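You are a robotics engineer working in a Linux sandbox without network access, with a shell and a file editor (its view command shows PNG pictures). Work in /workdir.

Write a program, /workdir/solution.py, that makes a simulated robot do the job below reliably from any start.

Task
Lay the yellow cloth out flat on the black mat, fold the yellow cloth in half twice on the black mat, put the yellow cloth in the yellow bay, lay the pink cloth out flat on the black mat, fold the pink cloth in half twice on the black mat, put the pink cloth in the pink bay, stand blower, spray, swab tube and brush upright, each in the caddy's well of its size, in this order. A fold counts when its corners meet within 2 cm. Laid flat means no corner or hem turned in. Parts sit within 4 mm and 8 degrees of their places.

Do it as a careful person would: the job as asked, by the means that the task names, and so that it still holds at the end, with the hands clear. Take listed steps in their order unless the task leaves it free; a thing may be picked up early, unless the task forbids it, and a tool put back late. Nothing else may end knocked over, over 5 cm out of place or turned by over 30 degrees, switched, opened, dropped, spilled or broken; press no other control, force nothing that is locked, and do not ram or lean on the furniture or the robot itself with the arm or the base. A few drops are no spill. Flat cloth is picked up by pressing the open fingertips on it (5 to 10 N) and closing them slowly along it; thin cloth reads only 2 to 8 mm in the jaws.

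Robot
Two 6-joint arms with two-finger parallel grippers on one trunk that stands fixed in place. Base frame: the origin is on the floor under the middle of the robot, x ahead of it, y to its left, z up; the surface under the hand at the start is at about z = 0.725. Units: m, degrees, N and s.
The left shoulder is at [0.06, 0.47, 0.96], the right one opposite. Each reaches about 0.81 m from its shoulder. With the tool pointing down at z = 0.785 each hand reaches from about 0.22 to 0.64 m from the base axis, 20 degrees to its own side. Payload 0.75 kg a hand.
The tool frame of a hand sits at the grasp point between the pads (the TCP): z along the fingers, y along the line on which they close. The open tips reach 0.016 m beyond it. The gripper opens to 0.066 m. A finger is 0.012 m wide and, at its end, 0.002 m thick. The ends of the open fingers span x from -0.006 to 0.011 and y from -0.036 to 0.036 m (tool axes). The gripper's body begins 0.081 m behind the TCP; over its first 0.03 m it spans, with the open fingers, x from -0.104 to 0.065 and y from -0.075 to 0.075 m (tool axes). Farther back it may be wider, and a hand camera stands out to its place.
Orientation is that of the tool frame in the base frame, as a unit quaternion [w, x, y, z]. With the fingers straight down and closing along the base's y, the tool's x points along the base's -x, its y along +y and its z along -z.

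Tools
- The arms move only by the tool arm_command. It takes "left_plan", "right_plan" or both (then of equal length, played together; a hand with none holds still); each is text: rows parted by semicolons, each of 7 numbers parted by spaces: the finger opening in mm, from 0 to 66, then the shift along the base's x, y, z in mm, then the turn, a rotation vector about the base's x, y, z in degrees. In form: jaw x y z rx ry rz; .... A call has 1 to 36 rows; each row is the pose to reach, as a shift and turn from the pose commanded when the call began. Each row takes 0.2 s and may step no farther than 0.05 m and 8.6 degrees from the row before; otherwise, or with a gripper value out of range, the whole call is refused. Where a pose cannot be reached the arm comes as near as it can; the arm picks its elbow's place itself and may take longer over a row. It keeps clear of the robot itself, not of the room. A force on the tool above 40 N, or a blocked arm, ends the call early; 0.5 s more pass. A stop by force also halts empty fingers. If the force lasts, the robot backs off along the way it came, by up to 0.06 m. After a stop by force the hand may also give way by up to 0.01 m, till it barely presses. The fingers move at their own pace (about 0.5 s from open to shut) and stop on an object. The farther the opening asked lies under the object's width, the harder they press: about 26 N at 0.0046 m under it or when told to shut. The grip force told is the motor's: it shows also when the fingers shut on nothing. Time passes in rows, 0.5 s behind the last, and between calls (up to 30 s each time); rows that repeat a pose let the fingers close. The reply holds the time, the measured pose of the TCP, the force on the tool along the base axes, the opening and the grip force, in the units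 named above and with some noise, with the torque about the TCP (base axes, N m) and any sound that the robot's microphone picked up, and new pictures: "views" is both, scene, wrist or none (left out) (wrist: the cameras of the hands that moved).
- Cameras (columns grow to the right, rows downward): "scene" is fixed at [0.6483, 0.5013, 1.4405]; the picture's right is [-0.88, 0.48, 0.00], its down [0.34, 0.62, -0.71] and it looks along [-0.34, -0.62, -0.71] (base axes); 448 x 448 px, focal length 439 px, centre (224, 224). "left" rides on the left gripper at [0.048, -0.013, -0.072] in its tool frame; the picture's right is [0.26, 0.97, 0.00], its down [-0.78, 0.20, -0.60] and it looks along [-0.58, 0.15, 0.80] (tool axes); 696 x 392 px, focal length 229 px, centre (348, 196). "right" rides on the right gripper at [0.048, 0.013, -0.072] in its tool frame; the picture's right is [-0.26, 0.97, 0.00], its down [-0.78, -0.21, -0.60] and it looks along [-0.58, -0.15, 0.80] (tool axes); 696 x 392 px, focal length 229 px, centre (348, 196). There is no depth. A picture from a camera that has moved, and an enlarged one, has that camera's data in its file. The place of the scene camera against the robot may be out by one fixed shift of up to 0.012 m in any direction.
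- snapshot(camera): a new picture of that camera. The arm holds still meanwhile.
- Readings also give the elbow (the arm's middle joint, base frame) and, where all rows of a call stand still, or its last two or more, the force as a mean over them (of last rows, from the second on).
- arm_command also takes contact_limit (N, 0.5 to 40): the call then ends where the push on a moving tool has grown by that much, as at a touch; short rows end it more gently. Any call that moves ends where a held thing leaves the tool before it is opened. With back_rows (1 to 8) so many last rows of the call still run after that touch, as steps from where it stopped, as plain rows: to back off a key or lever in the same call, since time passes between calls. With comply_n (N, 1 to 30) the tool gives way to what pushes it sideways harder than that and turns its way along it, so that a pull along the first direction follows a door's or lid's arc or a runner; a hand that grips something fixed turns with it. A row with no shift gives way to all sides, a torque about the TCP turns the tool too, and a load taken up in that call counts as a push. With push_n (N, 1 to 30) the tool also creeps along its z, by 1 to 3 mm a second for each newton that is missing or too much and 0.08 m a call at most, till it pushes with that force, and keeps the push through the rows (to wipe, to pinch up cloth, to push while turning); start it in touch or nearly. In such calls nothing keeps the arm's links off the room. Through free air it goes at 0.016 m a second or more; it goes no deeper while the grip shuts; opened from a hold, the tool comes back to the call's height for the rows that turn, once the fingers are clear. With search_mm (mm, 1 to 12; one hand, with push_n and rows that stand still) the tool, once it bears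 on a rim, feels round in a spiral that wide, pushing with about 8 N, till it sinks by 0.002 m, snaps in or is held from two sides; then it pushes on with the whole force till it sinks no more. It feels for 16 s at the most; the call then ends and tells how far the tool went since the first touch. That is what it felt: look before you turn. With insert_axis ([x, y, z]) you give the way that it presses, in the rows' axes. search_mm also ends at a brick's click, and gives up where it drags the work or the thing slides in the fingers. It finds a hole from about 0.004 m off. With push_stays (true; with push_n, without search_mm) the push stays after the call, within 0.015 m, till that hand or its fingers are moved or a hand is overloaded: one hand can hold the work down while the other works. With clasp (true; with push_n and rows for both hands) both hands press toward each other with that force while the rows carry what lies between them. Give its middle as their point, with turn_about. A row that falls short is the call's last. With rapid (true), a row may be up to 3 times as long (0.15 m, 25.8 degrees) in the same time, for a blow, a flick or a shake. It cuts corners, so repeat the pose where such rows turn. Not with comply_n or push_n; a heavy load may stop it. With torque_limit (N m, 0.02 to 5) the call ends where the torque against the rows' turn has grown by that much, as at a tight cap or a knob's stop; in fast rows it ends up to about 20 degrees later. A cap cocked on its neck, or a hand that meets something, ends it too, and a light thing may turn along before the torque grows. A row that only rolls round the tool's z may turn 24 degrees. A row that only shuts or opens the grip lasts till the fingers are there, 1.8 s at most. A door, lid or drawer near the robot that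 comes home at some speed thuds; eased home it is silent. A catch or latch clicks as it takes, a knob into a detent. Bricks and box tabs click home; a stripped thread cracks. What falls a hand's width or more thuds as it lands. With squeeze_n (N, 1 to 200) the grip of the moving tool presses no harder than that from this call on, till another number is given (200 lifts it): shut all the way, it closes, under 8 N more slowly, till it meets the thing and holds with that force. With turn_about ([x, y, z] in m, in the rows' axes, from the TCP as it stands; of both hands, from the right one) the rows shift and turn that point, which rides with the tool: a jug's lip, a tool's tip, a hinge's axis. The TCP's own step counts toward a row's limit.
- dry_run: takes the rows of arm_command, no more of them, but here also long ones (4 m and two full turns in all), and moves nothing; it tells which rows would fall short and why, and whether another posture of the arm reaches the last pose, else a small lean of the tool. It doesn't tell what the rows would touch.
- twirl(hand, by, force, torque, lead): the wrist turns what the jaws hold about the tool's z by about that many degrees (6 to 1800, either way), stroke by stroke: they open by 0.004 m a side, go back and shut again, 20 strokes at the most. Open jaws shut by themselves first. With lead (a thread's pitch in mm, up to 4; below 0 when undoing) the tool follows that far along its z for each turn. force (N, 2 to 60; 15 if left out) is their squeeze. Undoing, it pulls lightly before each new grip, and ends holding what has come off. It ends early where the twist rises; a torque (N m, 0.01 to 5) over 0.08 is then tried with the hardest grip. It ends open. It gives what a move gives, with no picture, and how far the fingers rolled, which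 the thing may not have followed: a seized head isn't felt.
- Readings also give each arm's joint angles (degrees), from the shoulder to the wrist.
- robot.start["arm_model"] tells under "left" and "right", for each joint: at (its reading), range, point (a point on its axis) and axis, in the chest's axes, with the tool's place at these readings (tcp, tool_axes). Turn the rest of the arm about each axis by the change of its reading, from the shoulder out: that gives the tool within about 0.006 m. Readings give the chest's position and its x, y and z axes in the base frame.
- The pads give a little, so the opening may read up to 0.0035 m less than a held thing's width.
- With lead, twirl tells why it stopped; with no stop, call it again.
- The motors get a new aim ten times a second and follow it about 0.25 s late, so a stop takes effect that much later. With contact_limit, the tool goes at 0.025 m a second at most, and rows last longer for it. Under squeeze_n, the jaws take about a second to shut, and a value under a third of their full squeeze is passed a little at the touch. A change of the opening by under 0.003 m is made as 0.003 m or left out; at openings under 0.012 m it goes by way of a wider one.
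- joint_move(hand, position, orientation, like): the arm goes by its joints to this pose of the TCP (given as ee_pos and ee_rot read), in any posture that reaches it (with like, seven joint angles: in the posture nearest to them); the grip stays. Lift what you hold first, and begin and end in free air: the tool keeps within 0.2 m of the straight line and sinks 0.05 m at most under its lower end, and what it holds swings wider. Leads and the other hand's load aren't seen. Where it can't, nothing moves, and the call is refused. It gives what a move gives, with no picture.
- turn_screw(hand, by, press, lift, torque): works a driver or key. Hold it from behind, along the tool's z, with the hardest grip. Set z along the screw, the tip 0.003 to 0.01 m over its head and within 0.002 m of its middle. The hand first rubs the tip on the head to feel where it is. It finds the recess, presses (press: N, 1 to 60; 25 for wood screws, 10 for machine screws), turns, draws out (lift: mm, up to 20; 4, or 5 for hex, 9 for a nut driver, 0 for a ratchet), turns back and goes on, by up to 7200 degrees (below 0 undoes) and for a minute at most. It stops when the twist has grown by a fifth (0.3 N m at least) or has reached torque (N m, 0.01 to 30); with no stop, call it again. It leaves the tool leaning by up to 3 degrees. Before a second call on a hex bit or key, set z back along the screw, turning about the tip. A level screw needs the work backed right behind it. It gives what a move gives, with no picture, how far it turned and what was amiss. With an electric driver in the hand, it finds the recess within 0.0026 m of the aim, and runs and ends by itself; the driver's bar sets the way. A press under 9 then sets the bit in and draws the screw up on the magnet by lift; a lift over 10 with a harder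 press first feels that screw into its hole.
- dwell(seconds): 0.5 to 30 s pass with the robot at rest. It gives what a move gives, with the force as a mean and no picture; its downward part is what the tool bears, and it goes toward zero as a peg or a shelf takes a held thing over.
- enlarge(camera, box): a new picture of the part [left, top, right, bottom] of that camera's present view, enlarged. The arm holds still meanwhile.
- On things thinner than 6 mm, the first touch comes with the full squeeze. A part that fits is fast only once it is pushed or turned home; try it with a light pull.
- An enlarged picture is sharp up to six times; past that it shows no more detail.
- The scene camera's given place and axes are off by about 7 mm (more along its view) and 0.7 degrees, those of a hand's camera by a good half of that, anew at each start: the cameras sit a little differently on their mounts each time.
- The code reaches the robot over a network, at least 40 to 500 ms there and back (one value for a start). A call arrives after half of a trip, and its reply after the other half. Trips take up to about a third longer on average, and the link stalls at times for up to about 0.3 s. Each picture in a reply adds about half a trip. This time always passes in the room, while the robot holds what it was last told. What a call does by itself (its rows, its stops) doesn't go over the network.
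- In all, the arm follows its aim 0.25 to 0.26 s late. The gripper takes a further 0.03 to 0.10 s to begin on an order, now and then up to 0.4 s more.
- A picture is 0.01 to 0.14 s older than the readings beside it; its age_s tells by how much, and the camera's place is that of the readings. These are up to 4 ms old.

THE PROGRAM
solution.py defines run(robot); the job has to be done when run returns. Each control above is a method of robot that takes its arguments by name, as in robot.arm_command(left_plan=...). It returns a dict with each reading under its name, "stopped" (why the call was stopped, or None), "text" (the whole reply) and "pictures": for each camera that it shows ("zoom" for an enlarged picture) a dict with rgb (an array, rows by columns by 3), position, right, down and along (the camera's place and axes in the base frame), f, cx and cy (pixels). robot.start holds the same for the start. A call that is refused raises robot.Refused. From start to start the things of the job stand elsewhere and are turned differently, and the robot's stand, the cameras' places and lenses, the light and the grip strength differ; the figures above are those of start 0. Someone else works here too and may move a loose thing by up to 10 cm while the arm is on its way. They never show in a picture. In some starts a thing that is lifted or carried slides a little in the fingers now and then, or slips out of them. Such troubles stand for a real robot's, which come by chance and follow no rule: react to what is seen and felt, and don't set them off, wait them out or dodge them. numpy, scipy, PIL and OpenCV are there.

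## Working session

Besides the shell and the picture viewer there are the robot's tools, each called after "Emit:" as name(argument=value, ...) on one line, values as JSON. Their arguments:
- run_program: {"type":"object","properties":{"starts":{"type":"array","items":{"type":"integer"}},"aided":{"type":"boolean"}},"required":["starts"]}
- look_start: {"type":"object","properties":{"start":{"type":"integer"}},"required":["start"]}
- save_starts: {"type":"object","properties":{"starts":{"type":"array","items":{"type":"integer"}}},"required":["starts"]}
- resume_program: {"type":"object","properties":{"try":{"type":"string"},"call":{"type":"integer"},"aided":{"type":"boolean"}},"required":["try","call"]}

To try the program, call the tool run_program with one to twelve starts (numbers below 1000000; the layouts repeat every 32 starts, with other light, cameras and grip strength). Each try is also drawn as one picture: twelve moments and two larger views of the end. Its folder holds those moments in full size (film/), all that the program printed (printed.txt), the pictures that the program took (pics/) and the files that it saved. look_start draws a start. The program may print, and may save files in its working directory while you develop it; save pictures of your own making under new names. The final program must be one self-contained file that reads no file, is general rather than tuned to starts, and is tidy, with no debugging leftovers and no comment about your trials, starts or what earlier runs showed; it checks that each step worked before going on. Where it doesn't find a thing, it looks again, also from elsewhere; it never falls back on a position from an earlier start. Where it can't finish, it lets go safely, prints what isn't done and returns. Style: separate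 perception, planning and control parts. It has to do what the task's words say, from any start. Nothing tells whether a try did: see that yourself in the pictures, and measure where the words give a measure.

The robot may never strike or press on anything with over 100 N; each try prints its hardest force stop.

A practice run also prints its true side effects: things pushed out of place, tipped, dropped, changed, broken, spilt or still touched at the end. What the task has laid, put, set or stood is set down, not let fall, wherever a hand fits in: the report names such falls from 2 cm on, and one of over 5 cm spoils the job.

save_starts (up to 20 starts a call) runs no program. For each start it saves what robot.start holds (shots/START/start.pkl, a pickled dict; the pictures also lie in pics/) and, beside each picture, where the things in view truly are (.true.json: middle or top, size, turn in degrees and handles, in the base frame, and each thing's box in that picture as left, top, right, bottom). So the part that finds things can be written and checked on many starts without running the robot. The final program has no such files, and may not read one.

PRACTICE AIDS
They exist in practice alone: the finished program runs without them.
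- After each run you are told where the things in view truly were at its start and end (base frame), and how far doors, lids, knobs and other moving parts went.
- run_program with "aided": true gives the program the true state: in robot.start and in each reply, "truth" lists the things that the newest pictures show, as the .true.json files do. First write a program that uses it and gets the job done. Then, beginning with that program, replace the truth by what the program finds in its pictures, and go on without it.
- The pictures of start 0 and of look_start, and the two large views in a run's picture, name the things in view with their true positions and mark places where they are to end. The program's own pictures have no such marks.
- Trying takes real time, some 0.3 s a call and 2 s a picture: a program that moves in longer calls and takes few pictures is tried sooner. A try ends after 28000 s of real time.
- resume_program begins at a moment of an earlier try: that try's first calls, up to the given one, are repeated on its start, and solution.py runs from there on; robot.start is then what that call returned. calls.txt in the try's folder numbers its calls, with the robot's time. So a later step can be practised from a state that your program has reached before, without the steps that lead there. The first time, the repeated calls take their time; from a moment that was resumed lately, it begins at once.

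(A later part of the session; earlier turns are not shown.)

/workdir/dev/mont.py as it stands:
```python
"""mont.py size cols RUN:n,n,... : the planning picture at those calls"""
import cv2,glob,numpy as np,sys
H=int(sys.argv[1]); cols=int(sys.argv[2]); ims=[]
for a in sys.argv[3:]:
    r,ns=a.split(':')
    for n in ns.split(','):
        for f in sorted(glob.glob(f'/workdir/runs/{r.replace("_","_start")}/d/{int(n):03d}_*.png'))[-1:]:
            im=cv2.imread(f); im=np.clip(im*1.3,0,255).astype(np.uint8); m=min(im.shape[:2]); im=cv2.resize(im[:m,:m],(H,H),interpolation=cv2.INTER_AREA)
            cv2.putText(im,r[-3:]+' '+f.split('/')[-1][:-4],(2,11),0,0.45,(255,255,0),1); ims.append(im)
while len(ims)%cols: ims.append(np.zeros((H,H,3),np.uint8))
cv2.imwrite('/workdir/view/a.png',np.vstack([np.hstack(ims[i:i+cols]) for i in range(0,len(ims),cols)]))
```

Emit:
run_program(starts=[712,713,714,715,716,717,718,719,720,721,722,723], aided=true)

```text
start 712: the program ran to its end; ended at 578 s after 296 calls; force stops 0; side effects: none; picture: runs/075_start712/film.png
truly, at the start (base frame, m): yellow cloth middle [0.483, 0.14, 0.74], its own corners [[0.381, 0.099, 0.726], [0.451, 0.147, 0.726], [0.557, 0.076, 0.727], [0.478, 0.23, 0.727]], 29% lying open; black mat top [0.45, -0.1, 0.727], turned -90.0 degrees; yellow bay top [0.396, -0.37, 0.729], turned -90.0 degrees; pink cloth middle [0.42, 0.263, 0.741], its own corners [[0.429, 0.337, 0.726], [0.504, 0.282, 0.726], [0.403, 0.32, 0.729], [0.329, 0.294, 0.726]], 27% lying open; pink bay top [0.564, -0.37, 0.729], turned -90.0 degrees; air blower middle [0.301, -0.55, 0.777], turned -26.0 degrees; screen spray middle [0.397, -0.565, 0.777], turned 86.0 degrees; swab tube middle [0.486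, -0.576, 0.764], turned -156.0 degrees; dusting brush middle [0.591, -0.569, 0.769], turned -117.0 degrees; cleaning caddy middle [0.48, -0.396, 0.739], turned -90.0 degrees
truly, at the end (base frame, m): yellow cloth middle [0.432, -0.083, 0.73], its own corners [[0.299, -0.204, 0.732], [0.526, -0.202, 0.742], [0.558, 0.04, 0.739], [0.326, 0.05, 0.728]], 90% lying open; black mat top [0.45, -0.1, 0.727], turned -90.0 degrees; yellow bay top [0.396, -0.37, 0.729], turned -90.0 degrees; pink cloth middle [0.42, 0.263, 0.741], its own corners [[0.429, 0.337, 0.726], [0.506, 0.282, 0.726], [0.403, 0.32, 0.729], [0.329, 0.294, 0.726]], 27% lying open; pink bay top [0.564, -0.37, 0.729], turned -90.0 degrees; air blower middle [0.301, -0.55, 0.777], turned -26.0 degrees; screen spray middle [0.397, -0.565, 0.777], turned 86.0 degrees; swab tube middle [0.486, -0.576, 0.764], turned -156.0 degrees; dusting brush middle [0.591, -0.569, 0.769], turned -117.0 degrees; cleaning caddy middle [0.48, -0.396, 0.739], turned -90.0 degrees; memory module middle [0.484, 0.459, 0.748], turned -90.0 degrees; boot stick middle [0.52, 0.458, 0.753], turned -90.0 degrees; cooling fan middle [0.562, 0.461, 0.763], turned -90.0 degrees; array drive middle [0.365, 0.473, 0.783], turned -90.0 degrees

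start 713: the program ran to its end; ended at 583 s after 337 calls; force stops 0; side effects: none; picture: runs/075_start713/film.png
truly, at the start (base frame, m): yellow cloth middle [0.483, 0.14, 0.74], its own corners [[0.381, 0.099, 0.726], [0.451, 0.147, 0.726], [0.557, 0.076, 0.727], [0.478, 0.23, 0.727]], 29% lying open; black mat top [0.45, -0.1, 0.727], turned -90.0 degrees; yellow bay top [0.396, -0.37, 0.729], turned -90.0 degrees; pink cloth middle [0.42, 0.263, 0.741], its own corners [[0.429, 0.337, 0.726], [0.504, 0.282, 0.726], [0.403, 0.32, 0.729], [0.329, 0.294, 0.726]], 27% lying open; pink bay top [0.564, -0.37, 0.729], turned -90.0 degrees; air blower middle [0.419, -0.57, 0.777], turned 112.0 degrees; screen spray middle [0.324, -0.563, 0.777], turned 31.0 degrees; swab tube middle [0.695, -0.516, 0.764], turned -17.0 degrees; dusting brush middle [0.491, -0.55, 0.769], turned -118.0 degrees; cleaning caddy middle [0.48, -0.396, 0.739], turned -90.0 degrees
truly, at the end (base frame, m): yellow cloth middle [0.436, -0.07, 0.73], its own corners [[0.351, 0.052, 0.728], [0.312, -0.197, 0.733], [0.566, -0.191, 0.728], [0.555, 0.057, 0.737]], 93% lying open; black mat top [0.45, -0.1, 0.727], turned -90.0 degrees; yellow bay top [0.396, -0.37, 0.729], turned -90.0 degrees; pink cloth middle [0.42, 0.263, 0.741], its own corners [[0.429, 0.337, 0.726], [0.504, 0.282, 0.726], [0.403, 0.32, 0.729], [0.329, 0.294, 0.726]], 27% lying open; air blower middle [0.419, -0.57, 0.777], turned 112.0 degrees; screen spray middle [0.324, -0.563, 0.777], turned 31.0 degrees; swab tube middle [0.695, -0.516, 0.764], turned -17.0 degrees; dusting brush middle [0.491, -0.55, 0.769], turned -118.0 degrees; array drive middle [0.365, 0.473, 0.783], turned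 -90.0 degrees; array drive middle [0.365, 0.501, 0.783], turned -90.0 degrees; array drive middle [0.365, 0.529, 0.783], turned -90.0 degrees; array drive middle [0.365, 0.557, 0.783], turned -90.0 degrees; drive rack middle [0.365, 0.515, 0.74], turned -90.0 degrees; memory module middle [0.484, 0.459, 0.748], turned -90.0 degrees; controller card middle [0.518, 0.538, 0.76], turned -90.0 degrees; boot stick middle [0.52, 0.458, 0.753], turned -90.0 degrees

start 714: the program ran to its end; ended at 602 s after 362 calls; force stops 0; side effects: none; picture: runs/075_start714/film.png
truly, at the start (base frame, m): yellow cloth middle [0.483, 0.14, 0.74], its own corners [[0.381, 0.099, 0.726], [0.451, 0.147, 0.726], [0.557, 0.076, 0.727], [0.478, 0.23, 0.727]], 29% lying open; black mat top [0.45, -0.1, 0.727], turned -90.0 degrees; yellow bay top [0.396, -0.37, 0.729], turned -90.0 degrees; pink cloth middle [0.42, 0.264, 0.741], its own corners [[0.429, 0.337, 0.726], [0.504, 0.282, 0.726], [0.403, 0.32, 0.729], [0.329, 0.294, 0.726]], 27% lying open; pink bay top [0.564, -0.37, 0.729], turned -90.0 degrees; air blower middle [0.367, -0.578, 0.777], turned 75.0 degrees; screen spray middle [0.456, -0.548, 0.777], turned 31.0 degrees; swab tube middle [0.64, -0.583, 0.764], turned 139.0 degrees; dusting brush middle [0.564, -0.54, 0.769], turned -112.0 degrees; cleaning caddy middle [0.48, -0.395, 0.739], turned -90.0 degrees
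truly, at the end (base frame, m): yellow cloth middle [0.384, -0.382, 0.737], its own corners [[0.422, -0.314, 0.747], [0.432, -0.308, 0.734], [0.453, -0.324, 0.73], [0.426, -0.325, 0.73]], 26% lying open; black mat top [0.45, -0.1, 0.727], turned -90.0 degrees; yellow bay top [0.396, -0.37, 0.729], turned -90.0 degrees; pink cloth middle [0.441, -0.083, 0.729], its own corners [[0.337, 0.038, 0.728], [0.316, -0.211, 0.728], [0.563, -0.21, 0.736], [0.558, 0.044, 0.736]], 96% lying open; pink bay top [0.564, -0.37, 0.729], turned -90.0 degrees; air blower middle [0.367, -0.578, 0.777], turned 75.0 degrees; screen spray middle [0.456, -0.548, 0.777], turned 31.0 degrees; swab tube middle [0.64, -0.583, 0.764], turned 139.0 degrees; dusting brush middle [0.564, -0.54, 0.769], turned -112.0 degrees; cleaning caddy middle [0.48, -0.396, 0.739], turned -90.0 degrees; array drive middle [0.365, 0.501, 0.783], turned -90.0 degrees; array drive middle [0.365, 0.473, 0.783], turned -90.0 degrees; array drive middle [0.365, 0.529, 0.783], turned -90.0 degrees; drive rack middle [0.365, 0.515, 0.74], turned -90.0 degrees; card rack middle [0.54, 0.5, 0.738], turned -90.0 degrees

start 715: the program ran to its end; ended at 575 s after 356 calls; force stops 0; side effects: none; picture: runs/075_start715/film.png
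truly, at the start (base frame, m): yellow cloth middle [0.483, 0.14, 0.74], its own corners [[0.381, 0.099, 0.726], [0.451, 0.147, 0.726], [0.557, 0.076, 0.727], [0.478, 0.23, 0.727]], 29% lying open; black mat top [0.45, -0.1, 0.727], turned -90.0 degrees; yellow bay top [0.396, -0.37, 0.729], turned -90.0 degrees; pink cloth middle [0.42, 0.263, 0.741], its own corners [[0.429, 0.337, 0.726], [0.504, 0.282, 0.726], [0.403, 0.32, 0.729], [0.329, 0.294, 0.726]], 27% lying open; pink bay top [0.564, -0.37, 0.729], turned -90.0 degrees; air blower middle [0.614, -0.567, 0.777], turned -119.0 degrees; screen spray middle [0.35, -0.553, 0.777], turned -146.0 degrees; swab tube middle [0.298, -0.563, 0.764], turned 87.0 degrees; dusting brush middle [0.409, -0.559, 0.769], turned -85.0 degrees; cleaning caddy middle [0.48, -0.396, 0.739], turned -90.0 degrees
truly, at the end (base frame, m): yellow cloth middle [0.421, -0.069, 0.73], its own corners [[0.542, -0.197, 0.731], [0.531, 0.055, 0.74], [0.353, 0.057, 0.728], [0.29, -0.176, 0.739]], 87% lying open; black mat top [0.45, -0.1, 0.727], turned -90.0 degrees; yellow bay top [0.396, -0.37, 0.729], turned -90.0 degrees; pink cloth middle [0.417, 0.265, 0.741], its own corners [[0.429, 0.338, 0.726], [0.507, 0.28, 0.726], [0.401, 0.325, 0.728], [0.33, 0.294, 0.726]], 28% lying open; pink bay top [0.564, -0.37, 0.729], turned -90.0 degrees; air blower middle [0.614, -0.567, 0.777], turned -119.0 degrees; swab tube middle [0.298, -0.563, 0.764], turned 87.0 degrees; dusting brush middle [0.409, -0.559, 0.769], turned -85.0 degrees; array drive middle [0.365, 0.473, 0.783], turned -90.0 degrees; array drive middle [0.365, 0.501, 0.783], turned -90.0 degrees; array drive middle [0.365, 0.529, 0.783], turned -90.0 degrees; array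 drive middle [0.365, 0.557, 0.783], turned -90.0 degrees; cooling fan middle [0.562, 0.461, 0.763], turned -90.0 degrees; card rack middle [0.54, 0.5, 0.738], turned -90.0 degrees; dust filter middle [0.6, 0.5, 0.761], turned -90.0 degrees; cleaning caddy middle [0.48, -0.396, 0.739], turned -90.0 degrees

start 716: the program ran to its end; ended at 564 s after 306 calls; force stops 0; side effects: none; picture: runs/075_start716/film.png
truly, at the start (base frame, m): yellow cloth middle [0.483, 0.14, 0.74], its own corners [[0.381, 0.099, 0.726], [0.451, 0.147, 0.726], [0.557, 0.076, 0.727], [0.478, 0.23, 0.727]], 29% lying open; black mat top [0.45, -0.1, 0.727], turned -90.0 degrees; yellow bay top [0.396, -0.37, 0.729], turned -90.0 degrees; pink cloth middle [0.42, 0.264, 0.741], its own corners [[0.429, 0.337, 0.726], [0.504, 0.282, 0.726], [0.403, 0.32, 0.729], [0.329, 0.294, 0.726]], 27% lying open; pink bay top [0.564, -0.37, 0.729], turned -90.0 degrees; air blower middle [0.34, -0.566, 0.777], turned -23.0 degrees; screen spray middle [0.666, -0.568, 0.777], turned -28.0 degrees; swab tube middle [0.572, -0.577, 0.764], turned 156.0 degrees; dusting brush middle [0.455, -0.54, 0.769], turned -109.0 degrees; cleaning caddy middle [0.48, -0.395, 0.739], turned -90.0 degrees
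truly, at the end (base frame, m): yellow cloth middle [0.391, -0.375, 0.734], its own corners [[0.446, -0.313, 0.73], [0.447, -0.332, 0.761], [0.452, -0.311, 0.73], [0.445, -0.314, 0.732]], 27% lying open; black mat top [0.45, -0.1, 0.727], turned -90.0 degrees; yellow bay top [0.396, -0.37, 0.729], turned -90.0 degrees; pink cloth middle [0.551, -0.016, 0.731], its own corners [[0.472, 0.029, 0.73], [0.585, -0.068, 0.762], [0.624, 0.081, 0.728], [0.421, 0.074, 0.727]], 56% lying open; air blower middle [0.34, -0.566, 0.777], turned -23.0 degrees; screen spray middle [0.666, -0.568, 0.777], turned -28.0 degrees; swab tube middle [0.572, -0.577, 0.764], turned 156.0 degrees; dusting brush middle [0.455, -0.54, 0.769], turned -109.0 degrees; cleaning caddy middle [0.48, -0.395, 0.739], turned -90.0 degrees; boot stick middle [0.52, 0.458, 0.753], turned -90.0 degrees; memory module middle [0.484, 0.459, 0.748], turned -90.0 degrees; card rack middle [0.54, 0.5, 0.738], turned -90.0 degrees

start 717: the program ran to its end; ended at 567 s after 282 calls; force stops 0; side effects: none; picture: runs/075_start717/film.png
truly, at the start (base frame, m): yellow cloth middle [0.433, 0.14, 0.74], its own corners [[0.331, 0.099, 0.726], [0.401, 0.147, 0.726], [0.507, 0.076, 0.727], [0.428, 0.23, 0.727]], 29% lying open; black mat top [0.4, -0.1, 0.727], turned -90.0 degrees; yellow bay top [0.346, -0.37, 0.729], turned -90.0 degrees; pink cloth middle [0.37, 0.264, 0.741], its own corners [[0.379, 0.337, 0.726], [0.454, 0.282, 0.726], [0.353, 0.32, 0.729], [0.279, 0.294, 0.726]], 27% lying open; pink bay top [0.514, -0.37, 0.729], turned -90.0 degrees; air blower middle [0.327, -0.569, 0.777], turned 165.0 degrees; screen spray middle [0.449, -0.595, 0.777], turned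 -116.0 degrees; swab tube middle [0.551, -0.581, 0.764], turned -5.0 degrees; dusting brush middle [0.481, -0.538, 0.769], turned -103.0 degrees; cleaning caddy middle [0.43, -0.395, 0.739], turned -90.0 degrees
truly, at the end (base frame, m): yellow cloth middle [0.408, -0.06, 0.73], its own corners [[0.522, -0.196, 0.731], [0.272, -0.173, 0.728], [0.319, 0.073, 0.727], [0.534, 0.04, 0.729]], 93% lying open; black mat top [0.4, -0.1, 0.727], turned -90.0 degrees; yellow bay top [0.346, -0.37, 0.729], turned -90.0 degrees; pink cloth middle [0.37, 0.264, 0.741], its own corners [[0.379, 0.337, 0.726], [0.454, 0.282, 0.726], [0.353, 0.32, 0.729], [0.279, 0.294, 0.726]], 27% lying open; pink bay top [0.514, -0.37, 0.729], turned -90.0 degrees; air blower middle [0.327, -0.569, 0.777], turned 165.0 degrees; screen spray middle [0.449, -0.595, 0.777], turned -116.0 degrees; swab tube middle [0.551, -0.581, 0.764], turned -5.0 degrees; dusting brush middle [0.481, -0.538, 0.769], turned -103.0 degrees; cleaning caddy middle [0.43, -0.395, 0.739], turned -90.0 degrees; cooling fan middle [0.512, 0.461, 0.763], turned -90.0 degrees

start 718: the program ran to its end; ended at 566 s after 343 calls; force stops 0; side effects: none; picture: runs/075_start718/film.png
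truly, at the start (base frame, m): yellow cloth middle [0.483, 0.09, 0.74], its own corners [[0.381, 0.049, 0.726], [0.451, 0.097, 0.726], [0.557, 0.026, 0.727], [0.478, 0.18, 0.727]], 29% lying open; black mat top [0.45, -0.15, 0.727], turned -90.0 degrees; yellow bay top [0.396, -0.42, 0.729], turned -90.0 degrees; pink cloth middle [0.42, 0.214, 0.741], its own corners [[0.429, 0.287, 0.726], [0.504, 0.232, 0.726], [0.403, 0.27, 0.729], [0.329, 0.244, 0.726]], 27% lying open; pink bay top [0.564, -0.42, 0.729], turned -90.0 degrees; air blower middle [0.365, -0.61, 0.777], turned 153.0 degrees; screen spray middle [0.648, -0.592, 0.777], turned 15.0 degrees; swab tube middle [0.427, -0.605, 0.764], turned 116.0 degrees; dusting brush middle [0.484, -0.608, 0.769], turned -99.0 degrees; cleaning caddy middle [0.48, -0.445, 0.739], turned -90.0 degrees
truly, at the end (base frame, m): yellow cloth middle [0.443, -0.13, 0.73], its own corners [[0.328, 0.004, 0.736], [0.312, -0.245, 0.736], [0.552, -0.258, 0.746], [0.579, -0.023, 0.728]], 95% lying open; black mat top [0.45, -0.15, 0.727], turned -90.0 degrees; yellow bay top [0.396, -0.42, 0.729], turned -90.0 degrees; pink cloth middle [0.42, 0.214, 0.741], its own corners [[0.429, 0.287, 0.726], [0.504, 0.232, 0.726], [0.403, 0.27, 0.729], [0.329, 0.244, 0.726]], 27% lying open; pink bay top [0.564, -0.42, 0.729], turned -90.0 degrees; air blower middle [0.365, -0.61, 0.777], turned 153.0 degrees; screen spray middle [0.648, -0.592, 0.777], turned 15.0 degrees; swab tube middle [0.427, -0.605, 0.764], turned 116.0 degrees; dusting brush middle [0.484, -0.608, 0.769], turned -99.0 degrees; cleaning caddy middle [0.48, -0.445, 0.739], turned -90.0 degrees

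start 719: the program ran to its end; ended at 580 s after 324 calls; force stops 0; side effects: none; picture: runs/075_start719/film.png
truly, at the start (base frame, m): yellow cloth middle [0.483, 0.14, 0.74], its own corners [[0.381, 0.099, 0.726], [0.451, 0.147, 0.726], [0.557, 0.076, 0.727], [0.478, 0.23, 0.727]], 29% lying open; black mat top [0.45, -0.1, 0.727], turned -90.0 degrees; yellow bay top [0.396, -0.37, 0.729], turned -90.0 degrees; pink cloth middle [0.42, 0.264, 0.741], its own corners [[0.429, 0.337, 0.726], [0.504, 0.282, 0.726], [0.403, 0.32, 0.729], [0.329, 0.294, 0.726]], 27% lying open; pink bay top [0.564, -0.37, 0.729], turned -90.0 degrees; air blower middle [0.307, -0.555, 0.777], turned 134.0 degrees; screen spray middle [0.415, -0.555, 0.777], turned -82.0 degrees; swab tube middle [0.683, -0.561, 0.764], turned -157.0 degrees; dusting brush middle [0.538, -0.546, 0.769], turned -123.0 degrees; cleaning caddy middle [0.48, -0.395, 0.739], turned -90.0 degrees
truly, at the end (base frame, m): yellow cloth middle [0.434, -0.076, 0.731], its own corners [[0.315, -0.207, 0.728], [0.557, -0.175, 0.746], [0.557, 0.022, 0.74], [0.314, 0.044, 0.732]], 88% lying open; black mat top [0.45, -0.1, 0.727], turned -90.0 degrees; yellow bay top [0.396, -0.37, 0.729], turned -90.0 degrees; pink cloth middle [0.42, 0.264, 0.741], its own corners [[0.429, 0.337, 0.726], [0.504, 0.282, 0.726], [0.403, 0.32, 0.729], [0.329, 0.294, 0.726]], 27% lying open; pink bay top [0.564, -0.37, 0.729], turned -90.0 degrees; air blower middle [0.307, -0.555, 0.777], turned 134.0 degrees; screen spray middle [0.415, -0.555, 0.777], turned -82.0 degrees; swab tube middle [0.683, -0.561, 0.764], turned -157.0 degrees; dusting brush middle [0.538, -0.546, 0.769], turned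 -123.0 degrees; array drive middle [0.365, 0.473, 0.783], turned -90.0 degrees; array drive middle [0.365, 0.501, 0.783], turned -90.0 degrees; array drive middle [0.365, 0.529, 0.783], turned -90.0 degrees; array drive middle [0.365, 0.557, 0.783], turned -90.0 degrees; cleaning caddy middle [0.48, -0.395, 0.739], turned -90.0 degrees; drive rack middle [0.365, 0.515, 0.74], turned -90.0 degrees; memory module middle [0.484, 0.459, 0.748], turned -90.0 degrees

start 720: the program ran to its end; ended at 591 s after 333 calls; force stops 0; side effects: none; picture: runs/075_start720/film.png
truly, at the start (base frame, m): yellow cloth middle [0.483, 0.14, 0.74], its own corners [[0.381, 0.099, 0.726], [0.451, 0.147, 0.726], [0.557, 0.076, 0.727], [0.478, 0.23, 0.727]], 29% lying open; black mat top [0.45, -0.1, 0.727], turned -90.0 degrees; yellow bay top [0.396, -0.37, 0.729], turned -90.0 degrees; pink cloth middle [0.42, 0.264, 0.741], its own corners [[0.429, 0.337, 0.726], [0.504, 0.282, 0.726], [0.403, 0.32, 0.729], [0.329, 0.294, 0.726]], 27% lying open; pink bay top [0.564, -0.37, 0.729], turned -90.0 degrees; air blower middle [0.332, -0.515, 0.777], turned -90.0 degrees; screen spray middle [0.358, -0.579, 0.777], turned -52.0 degrees; swab tube middle [0.458, -0.572, 0.764], turned 60.0 degrees; dusting brush middle [0.508, -0.538, 0.769], turned -119.0 degrees; cleaning caddy middle [0.48, -0.395, 0.739], turned -90.0 degrees
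truly, at the end (base frame, m): yellow cloth middle [0.391, -0.365, 0.735], its own corners [[0.444, -0.286, 0.753], [0.45, -0.314, 0.741], [0.431, -0.297, 0.73], [0.445, -0.31, 0.74]], 27% lying open; black mat top [0.45, -0.1, 0.727], turned -90.0 degrees; yellow bay top [0.396, -0.37, 0.729], turned -90.0 degrees; pink cloth middle [0.457, -0.083, 0.732], its own corners [[0.385, -0.213, 0.728], [0.513, -0.165, 0.729], [0.545, 0.035, 0.731], [0.371, 0.042, 0.728]], 71% lying open; pink bay top [0.564, -0.37, 0.729], turned -90.0 degrees; air blower middle [0.332, -0.515, 0.777], turned -90.0 degrees; screen spray middle [0.358, -0.579, 0.777], turned -52.0 degrees; swab tube middle [0.458, -0.572, 0.764], turned 60.0 degrees; dusting brush middle [0.508, -0.538, 0.769], turned -119.0 degrees; cleaning caddy middle [0.48, -0.396, 0.739], turned -90.0 degrees; array drive middle [0.365, 0.473, 0.783], turned -90.0 degrees

start 721: the program ran to its end; ended at 592 s after 301 calls; force stops 0; side effects: none; picture: runs/075_start721/film.png
truly, at the start (base frame, m): yellow cloth middle [0.483, 0.14, 0.74], its own corners [[0.381, 0.099, 0.726], [0.451, 0.147, 0.726], [0.557, 0.076, 0.727], [0.478, 0.23, 0.727]], 29% lying open; black mat top [0.45, -0.1, 0.727], turned -90.0 degrees; yellow bay top [0.396, -0.37, 0.729], turned -90.0 degrees; pink cloth middle [0.42, 0.264, 0.741], its own corners [[0.429, 0.337, 0.726], [0.504, 0.282, 0.726], [0.403, 0.32, 0.729], [0.329, 0.294, 0.726]], 27% lying open; pink bay top [0.564, -0.37, 0.729], turned -90.0 degrees; air blower middle [0.328, -0.517, 0.777], turned -91.0 degrees; screen spray middle [0.348, -0.588, 0.777], turned -5.0 degrees; swab tube middle [0.541, -0.574, 0.764], turned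 122.0 degrees; dusting brush middle [0.411, -0.581, 0.769], turned -123.0 degrees; cleaning caddy middle [0.48, -0.395, 0.739], turned -90.0 degrees
truly, at the end (base frame, m): yellow cloth middle [0.414, -0.078, 0.729], its own corners [[0.314, 0.034, 0.728], [0.298, -0.191, 0.739], [0.543, -0.198, 0.736], [0.543, 0.044, 0.729]], 95% lying open; black mat top [0.45, -0.1, 0.727], turned -90.0 degrees; yellow bay top [0.396, -0.37, 0.729], turned -90.0 degrees; pink cloth middle [0.42, 0.264, 0.741], its own corners [[0.429, 0.337, 0.726], [0.504, 0.282, 0.726], [0.403, 0.32, 0.729], [0.329, 0.294, 0.726]], 27% lying open; pink bay top [0.564, -0.37, 0.729], turned -90.0 degrees; air blower middle [0.328, -0.517, 0.777], turned -91.0 degrees; screen spray middle [0.348, -0.588, 0.777], turned -5.0 degrees; swab tube middle [0.541, -0.574, 0.764], turned 122.0 degrees; dusting brush middle [0.411, -0.581, 0.769], turned -123.0 degrees; cleaning caddy middle [0.48, -0.395, 0.739], turned -90.0 degrees; cooling fan middle [0.562, 0.461, 0.763], turned -90.0 degrees; boot stick middle [0.52, 0.458, 0.753], turned -90.0 degrees; memory module middle [0.484, 0.459, 0.748], turned -90.0 degrees; dust filter middle [0.6, 0.5, 0.761], turned -90.0 degrees; card rack middle [0.54, 0.5, 0.738], turned -90.0 degrees; array drive middle [0.365, 0.473, 0.783], turned -90.0 degrees

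start 722: the program ran to its end; ended at 567 s after 315 calls; force stops 0; side effects: none; picture: runs/075_start722/film.png
truly, at the start (base frame, m): yellow cloth middle [0.433, 0.09, 0.74], its own corners [[0.331, 0.049, 0.726], [0.401, 0.097, 0.726], [0.507, 0.026, 0.727], [0.428, 0.18, 0.727]], 29% lying open; black mat top [0.4, -0.15, 0.727], turned -90.0 degrees; yellow bay top [0.346, -0.42, 0.729], turned -90.0 degrees; pink cloth middle [0.37, 0.213, 0.741], its own corners [[0.379, 0.287, 0.726], [0.454, 0.232, 0.726], [0.353, 0.27, 0.729], [0.279, 0.244, 0.726]], 27% lying open; pink bay top [0.514, -0.42, 0.729], turned -90.0 degrees; air blower middle [0.248, -0.629, 0.777], turned -172.0 degrees; screen spray middle [0.402, -0.624, 0.777], turned -133.0 degrees; swab tube middle [0.641, -0.552, 0.764], turned -66.0 degrees; dusting brush middle [0.492, -0.622, 0.769], turned -80.0 degrees; cleaning caddy middle [0.43, -0.446, 0.739], turned -90.0 degrees
truly, at the end (base frame, m): yellow cloth middle [0.332, -0.411, 0.737], its own corners [[0.365, -0.335, 0.757], [0.361, -0.337, 0.757], [0.365, -0.337, 0.759], [0.405, -0.451, 0.73]], 29% lying open; black mat top [0.4, -0.15, 0.727], turned -90.0 degrees; yellow bay top [0.346, -0.42, 0.729], turned -90.0 degrees; pink cloth middle [0.518, 0.006, 0.727], its own corners [[0.611, -0.144, 0.735], [0.361, -0.085, 0.728], [0.431, 0.16, 0.727], [0.675, 0.093, 0.726]], 98% lying open; pink bay top [0.514, -0.42, 0.729], turned -90.0 degrees; air blower middle [0.248, -0.629, 0.777], turned -172.0 degrees; screen spray middle [0.402, -0.624, 0.777], turned -133.0 degrees; swab tube middle [0.641, -0.552, 0.764], turned -66.0 degrees; dusting brush middle [0.492, -0.622, 0.769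], turned -80.0 degrees; cooling fan middle [0.512, 0.411, 0.763], turned -90.0 degrees; boot stick middle [0.47, 0.408, 0.753], turned -90.0 degrees; memory module middle [0.434, 0.409, 0.748], turned -90.0 degrees; cleaning caddy middle [0.43, -0.446, 0.739], turned -90.0 degrees; card rack middle [0.49, 0.45, 0.738], turned -90.0 degrees; cooling fan middle [0.512, 0.489, 0.763], turned -90.0 degrees; controller card middle [0.468, 0.488, 0.76], turned -90.0 degrees

start 723: the program ran to its end; ended at 580 s after 318 calls; force stops 2, the hardest at 43 N; side effects: none; picture: runs/075_start723/film.png
truly, at the start (base frame, m): yellow cloth middle [0.483, 0.14, 0.74], its own corners [[0.381, 0.099, 0.726], [0.451, 0.147, 0.726], [0.557, 0.076, 0.727], [0.478, 0.23, 0.727]], 29% lying open; black mat top [0.45, -0.1, 0.727], turned -90.0 degrees; yellow bay top [0.396, -0.37, 0.729], turned -90.0 degrees; pink cloth middle [0.42, 0.264, 0.741], its own corners [[0.429, 0.337, 0.726], [0.504, 0.282, 0.726], [0.403, 0.32, 0.729], [0.329, 0.294, 0.726]], 27% lying open; pink bay top [0.564, -0.37, 0.729], turned -90.0 degrees; air blower middle [0.517, -0.611, 0.777], turned -146.0 degrees; screen spray middle [0.416, -0.595, 0.777], turned 68.0 degrees; swab tube middle [0.66, -0.566, 0.764], turned -39.0 degrees; dusting brush middle [0.524, -0.547, 0.769], turned -63.0 degrees; cleaning caddy middle [0.48, -0.395, 0.739], turned -90.0 degrees
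truly, at the end (base frame, m): yellow cloth middle [0.441, -0.084, 0.729], its own corners [[0.581, -0.193, 0.732], [0.328, -0.222, 0.728], [0.327, 0.031, 0.728], [0.553, 0.049, 0.737]], 95% lying open; black mat top [0.45, -0.1, 0.727], turned -90.0 degrees; yellow bay top [0.396, -0.37, 0.729], turned -90.0 degrees; pink cloth middle [0.42, 0.264, 0.741], its own corners [[0.429, 0.337, 0.726], [0.505, 0.282, 0.726], [0.402, 0.32, 0.729], [0.329, 0.294, 0.726]], 27% lying open; pink bay top [0.564, -0.37, 0.729], turned -90.0 degrees; air blower middle [0.517, -0.611, 0.777], turned -146.0 degrees; screen spray middle [0.416, -0.595, 0.777], turned 68.0 degrees; swab tube middle [0.66, -0.566, 0.764], turned -39.0 degrees; dusting brush middle [0.524, -0.547, 0.769], turned -63.0 degrees; array drive middle [0.365, 0.473, 0.783], turned -90.0 degrees; drive rack middle [0.365, 0.515, 0.74], turned -90.0 degrees; cleaning caddy middle [0.48, -0.395, 0.739], turned -90.0 degrees; card rack middle [0.54, 0.5, 0.738], turned -90.0 degrees
```

```bash
cd /workdir; python3 dev/tr.py 075
```

```text
712  44:y28>R(4.1,2.5)o 69:y42>R(4.8,4.3)o 91:y31>D(2.4) 106:y37>R(2.2,2.0)o 127:y88>H(2.0,2.4)n 149:y96i0/16,0/12,0/11 179:y96i=7>H(2.2,2.4)n 202:y89i1/20,0/12,1/9 235:y88i0/15,0/9 252:y87i2/17,2/16 274:y87i2/11,2/12,2/11 UNFINISHED
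713  44:y28>R(2.7,2.7)o 74:y59>R(2.4,2.7)o 95:y77>H(1.1,1.6)n 115:y92i0/15,0/18,1/8,1/12 156:y92i2/17,2/16 178:y93i2/12 189:y92i1/8 201:y90i2/17,2/11 222:y89i1/11 236:y91=20>H(1.9,1.6)n 256:y94>R(2.4,2.2)o 278:y81>H(2.4,1.9)n 297:y93i0/28,0/19,0/13,1/8 UNFINISHED
714  44:y28>R(6.6,2.6)o 68:y38>R(1.9,3.4)o 90:y82>H(2.1,2.6)n 110:y91i0/13,0/8,0/14 141:y89i1/11 149:y89i1/8 159:y91i0/9 171:y91i=8>FOLD1 187:y50[[11,1,10],[29,0,1]]>L11.0 202:y49[[-4,15,16],[29,-2,1]]>L40.0 218:y26 REL49 REL37 235:p27>D(2.2) 251:p47>Rmiss 264:p46>H(1.9,1.9)n 282:p52>R(2.2,1.8)o 302:p82>H(2.2,1.9)n 325:p95i0/30 337:p94i0/16,0/14,0/8 UNFINISHED
715  44:y28>R(2.4,2.4)o 70:y50>R(2.2,2.4)!lefto 91:y41>D(2.4) 109:y36>R(3.0,2.4)o 130:y46>R(3.8,2.6)o 150:y79>H(1.6,2.2)n 173:y88i0/29,0/19,0/11 206:y90i0/20,1/8,1/8 238:y95i3/8 250:y95i=20>H(2.0,1.6)n 271:y85i0/51,0/21,0/20,0/31 314:y86i0/45,0/12,0/26,1/12 UNFINISHED
716  44:y28>R(4.8,4.4)o 67:y39>R(3.1,1.7)o 89:y54>R(1.7,2.0)o 112:y77>H(2.4,2.7)n 134:y95i0/28,0/21,0/11,0/9 174:y96i=9>FOLD1 190:y50[[2,-5,1],[-6,-6,15]]>L19.0 209:y49>L40.0 224:y28 REL38 REL38 243:p27>D(2.4) 264:p52>R(2.7,1.7)o 287:p48>R(2.0,3.4)o UNFINISHED
717  44:y28>R(5.9,3.3)o 68:y39>R(1.9,2.6)!lefto 90:y41>R(1.9,3.0)o 111:y52>R(2.6,1.9)o 130:y51>H(1.9,2.6)n 149:y73>H(1.5,1.9)n 169:y78>R(1.9,1.9)o 189:y81>H(2.2,1.9)n 209:y94i0/24,0/16 232:y94i0/16,1/15,0/8 259:y92i1/8 272:y93i1/9 UNFINISHED
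718  44:y28>R(4.7,4.0)o 67:y41>R(8.6,1.8)o 87:y83>H(1.8,2.2)n 107:y87i1/31,0/23,1/29,0/15 150:y89i0/10,0/9,1/22 181:y89i0/26,1/12 202:y90i0/36,1/16,1/12 231:y91i3/25,3/13 249:y90i0/13 257:y90=33>H(2.5,2.9)n 278:y92i0/26,0/20,0/12 312:y94i0/16 324:y93i2/9,2/11 UNFINISHED
719  44:y28>R(3.5,2.4)o 67:y42>R(1.8,2.4)o 85:y81>Hmiss 96:y79>Hmiss 108:y77>H(2.1,2.8)n 128:y91i0/23,0/15,0/16 160:y89i0/10,0/8,0/9,1/10 195:y88i0/23,1/11 217:y89i2/19,2/9 238:y87i3/12 249:y88i3/11 262:y88=32>Hmiss 277:y87i0/23,0/30,0/10,1/20,1/8 UNFINISHED
720  44:y28>R(4.3,2.7)o 68:y41>R(1.9,2.4)o 89:y79>H(1.9,2.2)n 111:y97i0/20,0/16,0/11 143:y97i0/8 154:y96i=15>H(2.4,2.4)n 175:y97i0/16,0/15,0/12 206:y97i0/8 216:y97i=8>FOLD1 230:y50[[0,0,0],[11,-17,14]]>L28.0 248:y27 REL27 REL31 267:p27>D(7.0) 281:p41>Rmiss 295:p42>H(2.4,2.4)n 316:p64>H(3.0,2.2)n UNFINISHED
721  44:y28>R(3.5,2.2)o 70:y39>R(2.0,2.0)o 94:y73>Hmiss 110:y69>R(2.0,2.0)o 128:y93>H(1.8,7.7)n 149:y93i0/13,0/13 172:y93i0/11,0/9,1/9 202:y94i=10>H(2.0,2.2)n 223:y94i0/31,0/20,0/14,0/9 265:y95i0/20,1/9 282:y95i=19>H(1.8,2.0)n UNFINISHED
722  44:y28>R(6.4,1.8)o 70:y48>R(2.4,2.6)o 91:y81>H(2.9,1.8)n 111:y95i0/16,0/8 137:y96i0/12,1/9 160:y96i3/8 172:y95i=11>H(2.0,2.0)n 193:y97i0/8 205:y97i=7>FOLD1 221:y52[[3,-4,6],[-2,-7,4]]>L40.0 241:y32[[-4,-3,2],[1,7,3]] REL126 260:p27>D(2.4) 278:p47>H(1.4,1.7)n 298:p48>R(1.8,1.7)o UNFINISHED
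723  44:y28>D(1.7) 59:y48>H(1.7,1.7)n 78:y99>R(2.6,2.6)o 100:y89>H(2.3,2.3)n 119:y97i0/12,0/11,0/12 148:y98i3/8 161:y97i=8>H!F(2.6,1.7)n 179:y98i0/11,0/8 201:y98i=10>H!Fmiss 213:y97>H(2.3,2.3)n 229:y92i0/33,0/20,1/12,1/13 268:y93i1/13,1/9 291:y94i0/8 303:y95i3/12,3/9 UNFINISHED
```

```bash
cd /workdir; python3 dev/mont.py 290 5 075_712:202,235,252,274 075_719:128,160,195,217,238 075_718:107,150,181,202,231 075_713:115,156,178,189,201 075_714:110; grep -h "quad\|OFF" runs/075_start712/dbg.txt | sed -n 5,12p | cut -c1-200;  grep -h "quad" runs/075_start72[13]/dbg.txt | cut -c1-200 | uniq | sed -n '5,10p;16,22p'
```

```text
[127 255s] quad [255.4, 227.9, 215.0, 255.5] dent bulge blunt skew margin [3.2, 26.7, 8.8, 14.1, -71.0] [4.7, 8.8, 1.5, 5.0]
[149 298s] quad [251.1, 259.4, 255.4, 256.1] dent bulge blunt skew margin [7.2, 3.2, 10.6, 2.0, -6.2] [10.6, 7.9, 7.5, 2.6]
[149 298s] OFF iron nr1(  4,  8, 0) fr0(  5,  6, 4) fl3(  9,  5, 1) nl2( -3,  4,10) [251 259 255 256]
[149 298s] quad [251.1, 259.4, 255.4, 256.1] dent bulge blunt skew margin [7.2, 3.2, 10.6, 2.0, -6.2] [10.6, 7.9, 7.5, 2.6]
[179 355s] OFF iron nr1( -5,  4, 0) fr0(  5,  2, 2) fl3(  7,  0, 0) nl2( -4,  3,10) [249 254 254 258]
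[202 399s] quad [255.8, 232.2, 233.2, 261.4] dent bulge blunt skew margin [8.4, 25.2, 7.7, 9.0, 0.4] [7.7, 4.2, 5.6, 4.7]
[202 399s] OFF iron nr0(  4,  2, 3) fr1( 12,  1,16) fl2(  9,-11,29) nl3(  3,  3, 0) [256 232 233 261]
[202 399s] quad [255.8, 232.2, 233.2, 261.4] dent bulge blunt skew margin [8.4, 25.2, 7.7, 9.0, 0.4] [7.7, 4.2, 5.6, 4.7]
[128 252s] quad [252.3, 253.0, 243.4, 234.9] dent bulge blunt skew margin [6.4, 8.6, 16.8, 1.0, -60.7] [16.8, 8.4, 0.7, 3.6]
[149 294s] quad [250.9, 247.6, 244.3, 257.6] dent bulge blunt skew margin [2.3, 8.5, 8.6, 12.9, -3.8] [8.5, 2.3, 3.4, 8.6]
[172 337s] quad [250.7, 250.8, 241.8, 254.2] dent bulge blunt skew margin [4.7, 9.5, 7.1, 5.7, -4.4] [3.9, 2.7, 7.1, 5.8]
[223 441s] quad [254.9, 252.3, 257.5, 254.9] dent bulge blunt skew margin [10.7, 1.9, 20.5, 2.5, 8.4] [20.5, 13.0, 6.0, 9.0]
[265 520s] quad [248.0, 251.0, 255.3, 254.4] dent bulge blunt skew margin [5.1, 3.8, 13.6, 5.2, 7.6] [13.6, 4.2, 5.4, 2.5]
[44 80s] quad [233.0, 97.5, 176.6, 159.4] dent bulge blunt skew margin [58.1, 19.2, 73.3, 26.2, -162.2] [9.8, 7.0, 13.5, 73.3]
[179 333s] quad [255.5, 260.6, 249.0, 258.2] dent bulge blunt skew margin [3.0, 3.7, 7.5, 7.6, -14.1] [5.5, 4.7, 2.0, 7.5]
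[213 393s] quad [256.0, 262.1, 247.6, 254.1] dent bulge blunt skew margin [5.2, 2.3, 6.3, 11.0, -17.6] [6.3, 6.2, 1.6, 3.5]
[229 426s] quad [242.1, 255.7, 239.4, 261.3] dent bulge blunt skew margin [20.0, 8.9, 22.1, 7.0, 15.5] [3.4, 22.1, 7.9, 1.9]
[268 493s] quad [256.4, 251.6, 235.9, 263.9] dent bulge blunt skew margin [4.4, 4.2, 5.0, 11.8, 16.9] [5.0, 2.0, 2.1, 1.3]
[291 533s] quad [260.3, 247.3, 237.5, 261.6] dent bulge blunt skew margin [3.5, 3.6, 5.7, 12.1, 13.4] [5.7, 1.8, 0.9, 1.5]
[303 555s] quad [262.6, 247.2, 237.9, 261.9] dent bulge blunt skew margin [3.6, 3.6, 6.1, 14.0, 13.2] [6.1, 1.6, 0.8, 1.4]
```

View /workdir/view/a.png

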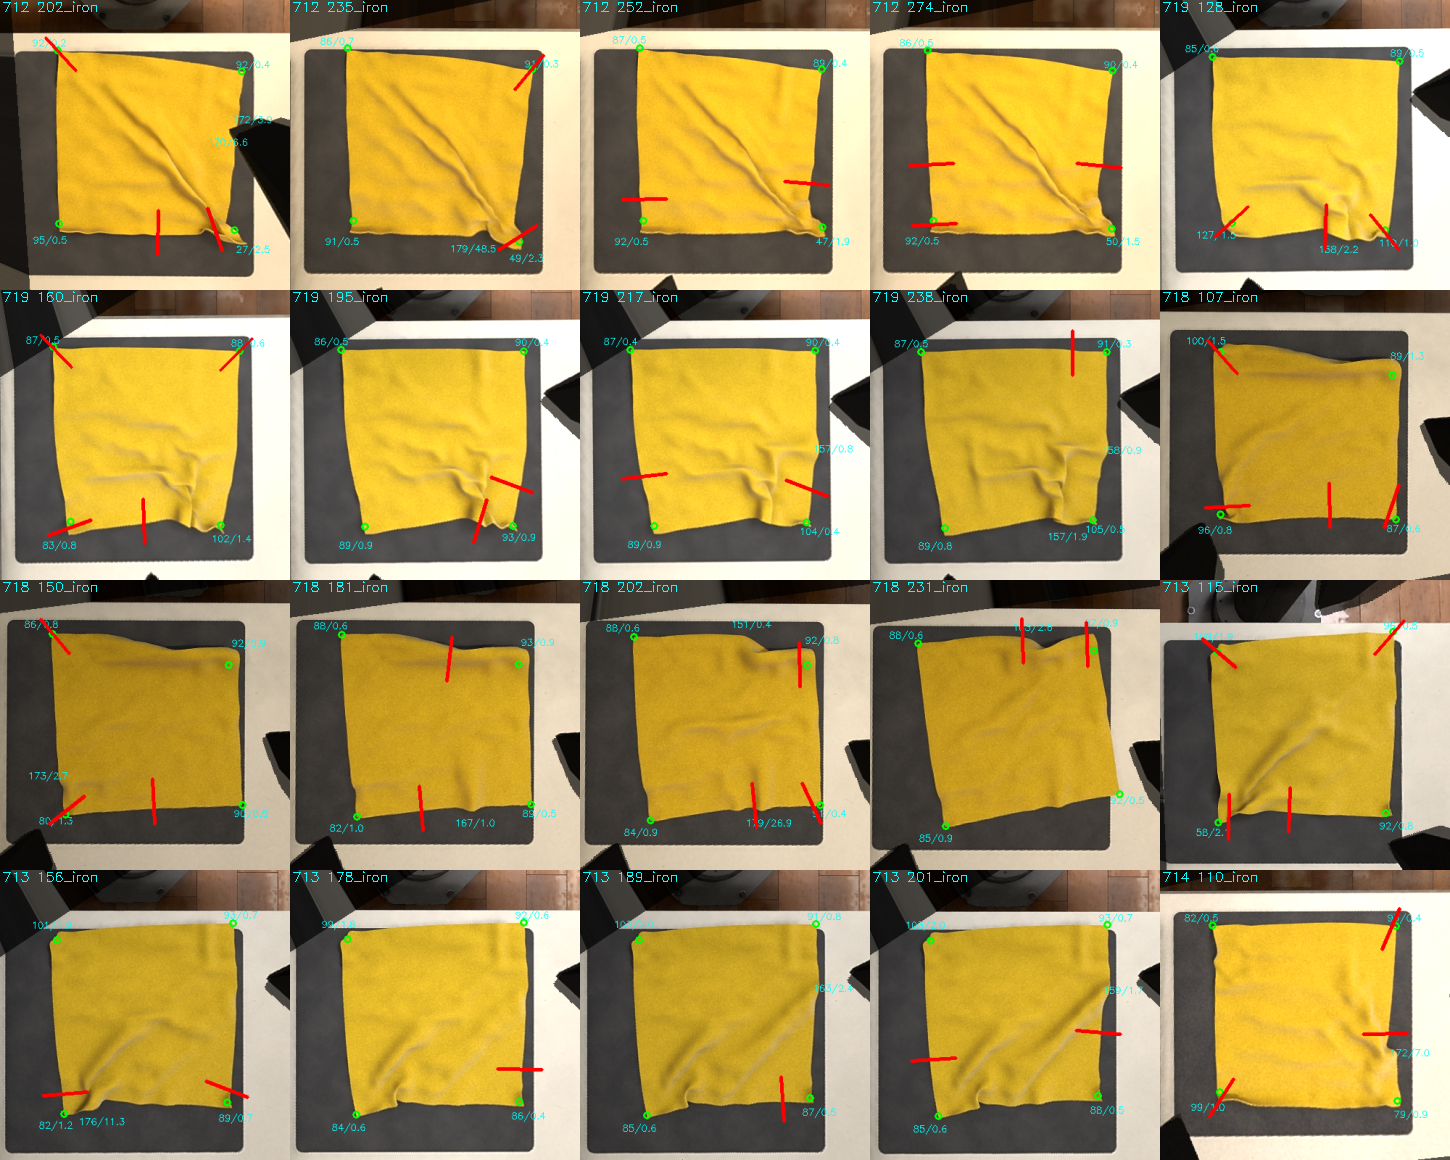

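```bash
cd /workdir; HALF=0.165 python3 dev/crop.py 1.4 6 $(for a in 712/149 712/202 713/115 713/256 713/297 714/110 714/325 715/173 715/271 716/134 717/209 718/107 718/278 719/128 720/111 720/175 721/149 721/223 722/111 722/193 723/078 723/119 723/179 723/229; do echo 075_start${a%/*}/d/${a#*/}_see; done)
```

```text
(no output)
```

View /workdir/view/a.png

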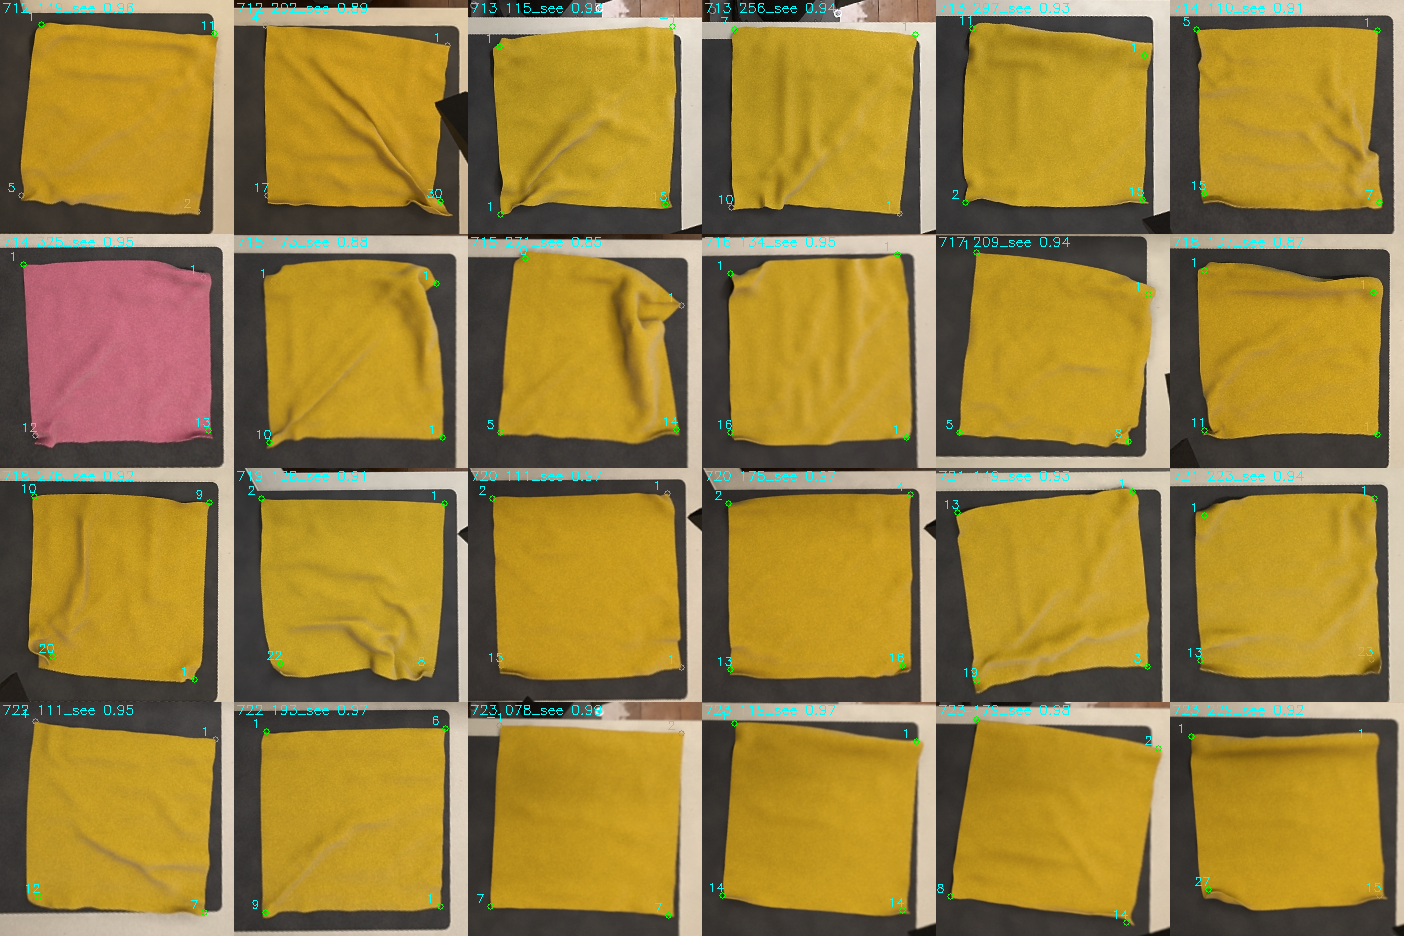

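```bash
cd /workdir; grep -n "def off_trunk" -A14 src/a_geometry.py; grep -n "def reaches" -A8 src/a_geometry.py; grep -n "def tool_axes" -A8 src/a_geometry.py;  grep -n "TRUNK" src/a_geometry.py | head -3; python3 - <<'E'
import cv2,glob,numpy as np
a=cv2.imread('/workdir/shots/18/pics/000_scene.png') if glob.glob('/workdir/shots/18/pics/000_scene.png') else None
print(glob.glob('/workdir/shots/18/pics/*')[:6], glob.glob('/workdir/runs/075_start722/film/*')[:14])
E
```

```text
184:    def off_trunk(self, pose):
185-        """How much nearer to the trunk and the beam before it the hand and the wrist could come."""
186-        x, y, z = pose.apply(HAND_BALLS[:, :3]).T
187-        ahead = np.where((z < 0.9) & (np.abs(y) < 0.35), x - 0.17, np.hypot(x, y) - 0.13)
188-        return min(norm((pose.p - self.hand * pose.R[:, 2])[:2]) - 0.235, (ahead - HAND_BALLS[:, 3]).min())
177:    def reaches(self, pose, spare=0.012):
178-        """Whether the pose is in reach, away from the joints' ends, the trunk and a straight wrist."""
179-        q, left_over = self.inverse(pose)
180-        margin = np.radians([5, 0, 5, 45, 5, 12])
181-        inside = np.all(q >= self.limits[:, 0] + margin) and np.all(q <= self.limits[:, 1] - margin)
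182-        return bool(left_over >= spare and inside and self.off_trunk(pose) > 0 and q[4] > np.radians(12))
183-
184-    def off_trunk(self, pose):
185-        """How much nearer to the trunk and the beam before it the hand and the wrist could come."""
92:def tool_axes(yaw, lean=0.0, lean_toward=None):
93-    """Fingers down, the camera looking toward heading `yaw`, the fingers closing across
94-    it; the tips then lean by `lean` degrees toward that heading or another one."""
95-    toward = yaw if lean_toward is None else lean_toward
96-    return about_z(toward) @ about_y(-lean) @ about_z(yaw - toward) @ about_y(180)
97-
98-
99-@dataclass
100-class Pose:
['/workdir/shots/18/pics/000_scene.png', '/workdir/shots/18/pics/000_left.json', '/workdir/shots/18/pics/000_left.png', '/workdir/shots/18/pics/000_scene.json', '/workdir/shots/18/pics/000_scene.true.json', '/workdir/shots/18/pics/000_right.true.json'] ['/workdir/runs/075_start722/film/07_231s.png', '/workdir/runs/075_start722/film/11_567s.png', '/workdir/runs/075_start722/film/10_461s.png', '/workdir/runs/075_start722/film/03_81s.png', '/workdir/runs/075_start722/film/09_361s.png', '/workdir/runs/075_start722/film/05_136s.png', '/workdir/runs/075_start722/film/00_0s.png', '/workdir/runs/075_start722/film/04_105s.png', '/workdir/runs/075_start722/film/02_51s.png', '/workdir/runs/075_start722/film/01_22s.png', '/workdir/runs/075_start722/film/08_286s.png', '/workdir/runs/075_start722/film/06_185s.png']
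```

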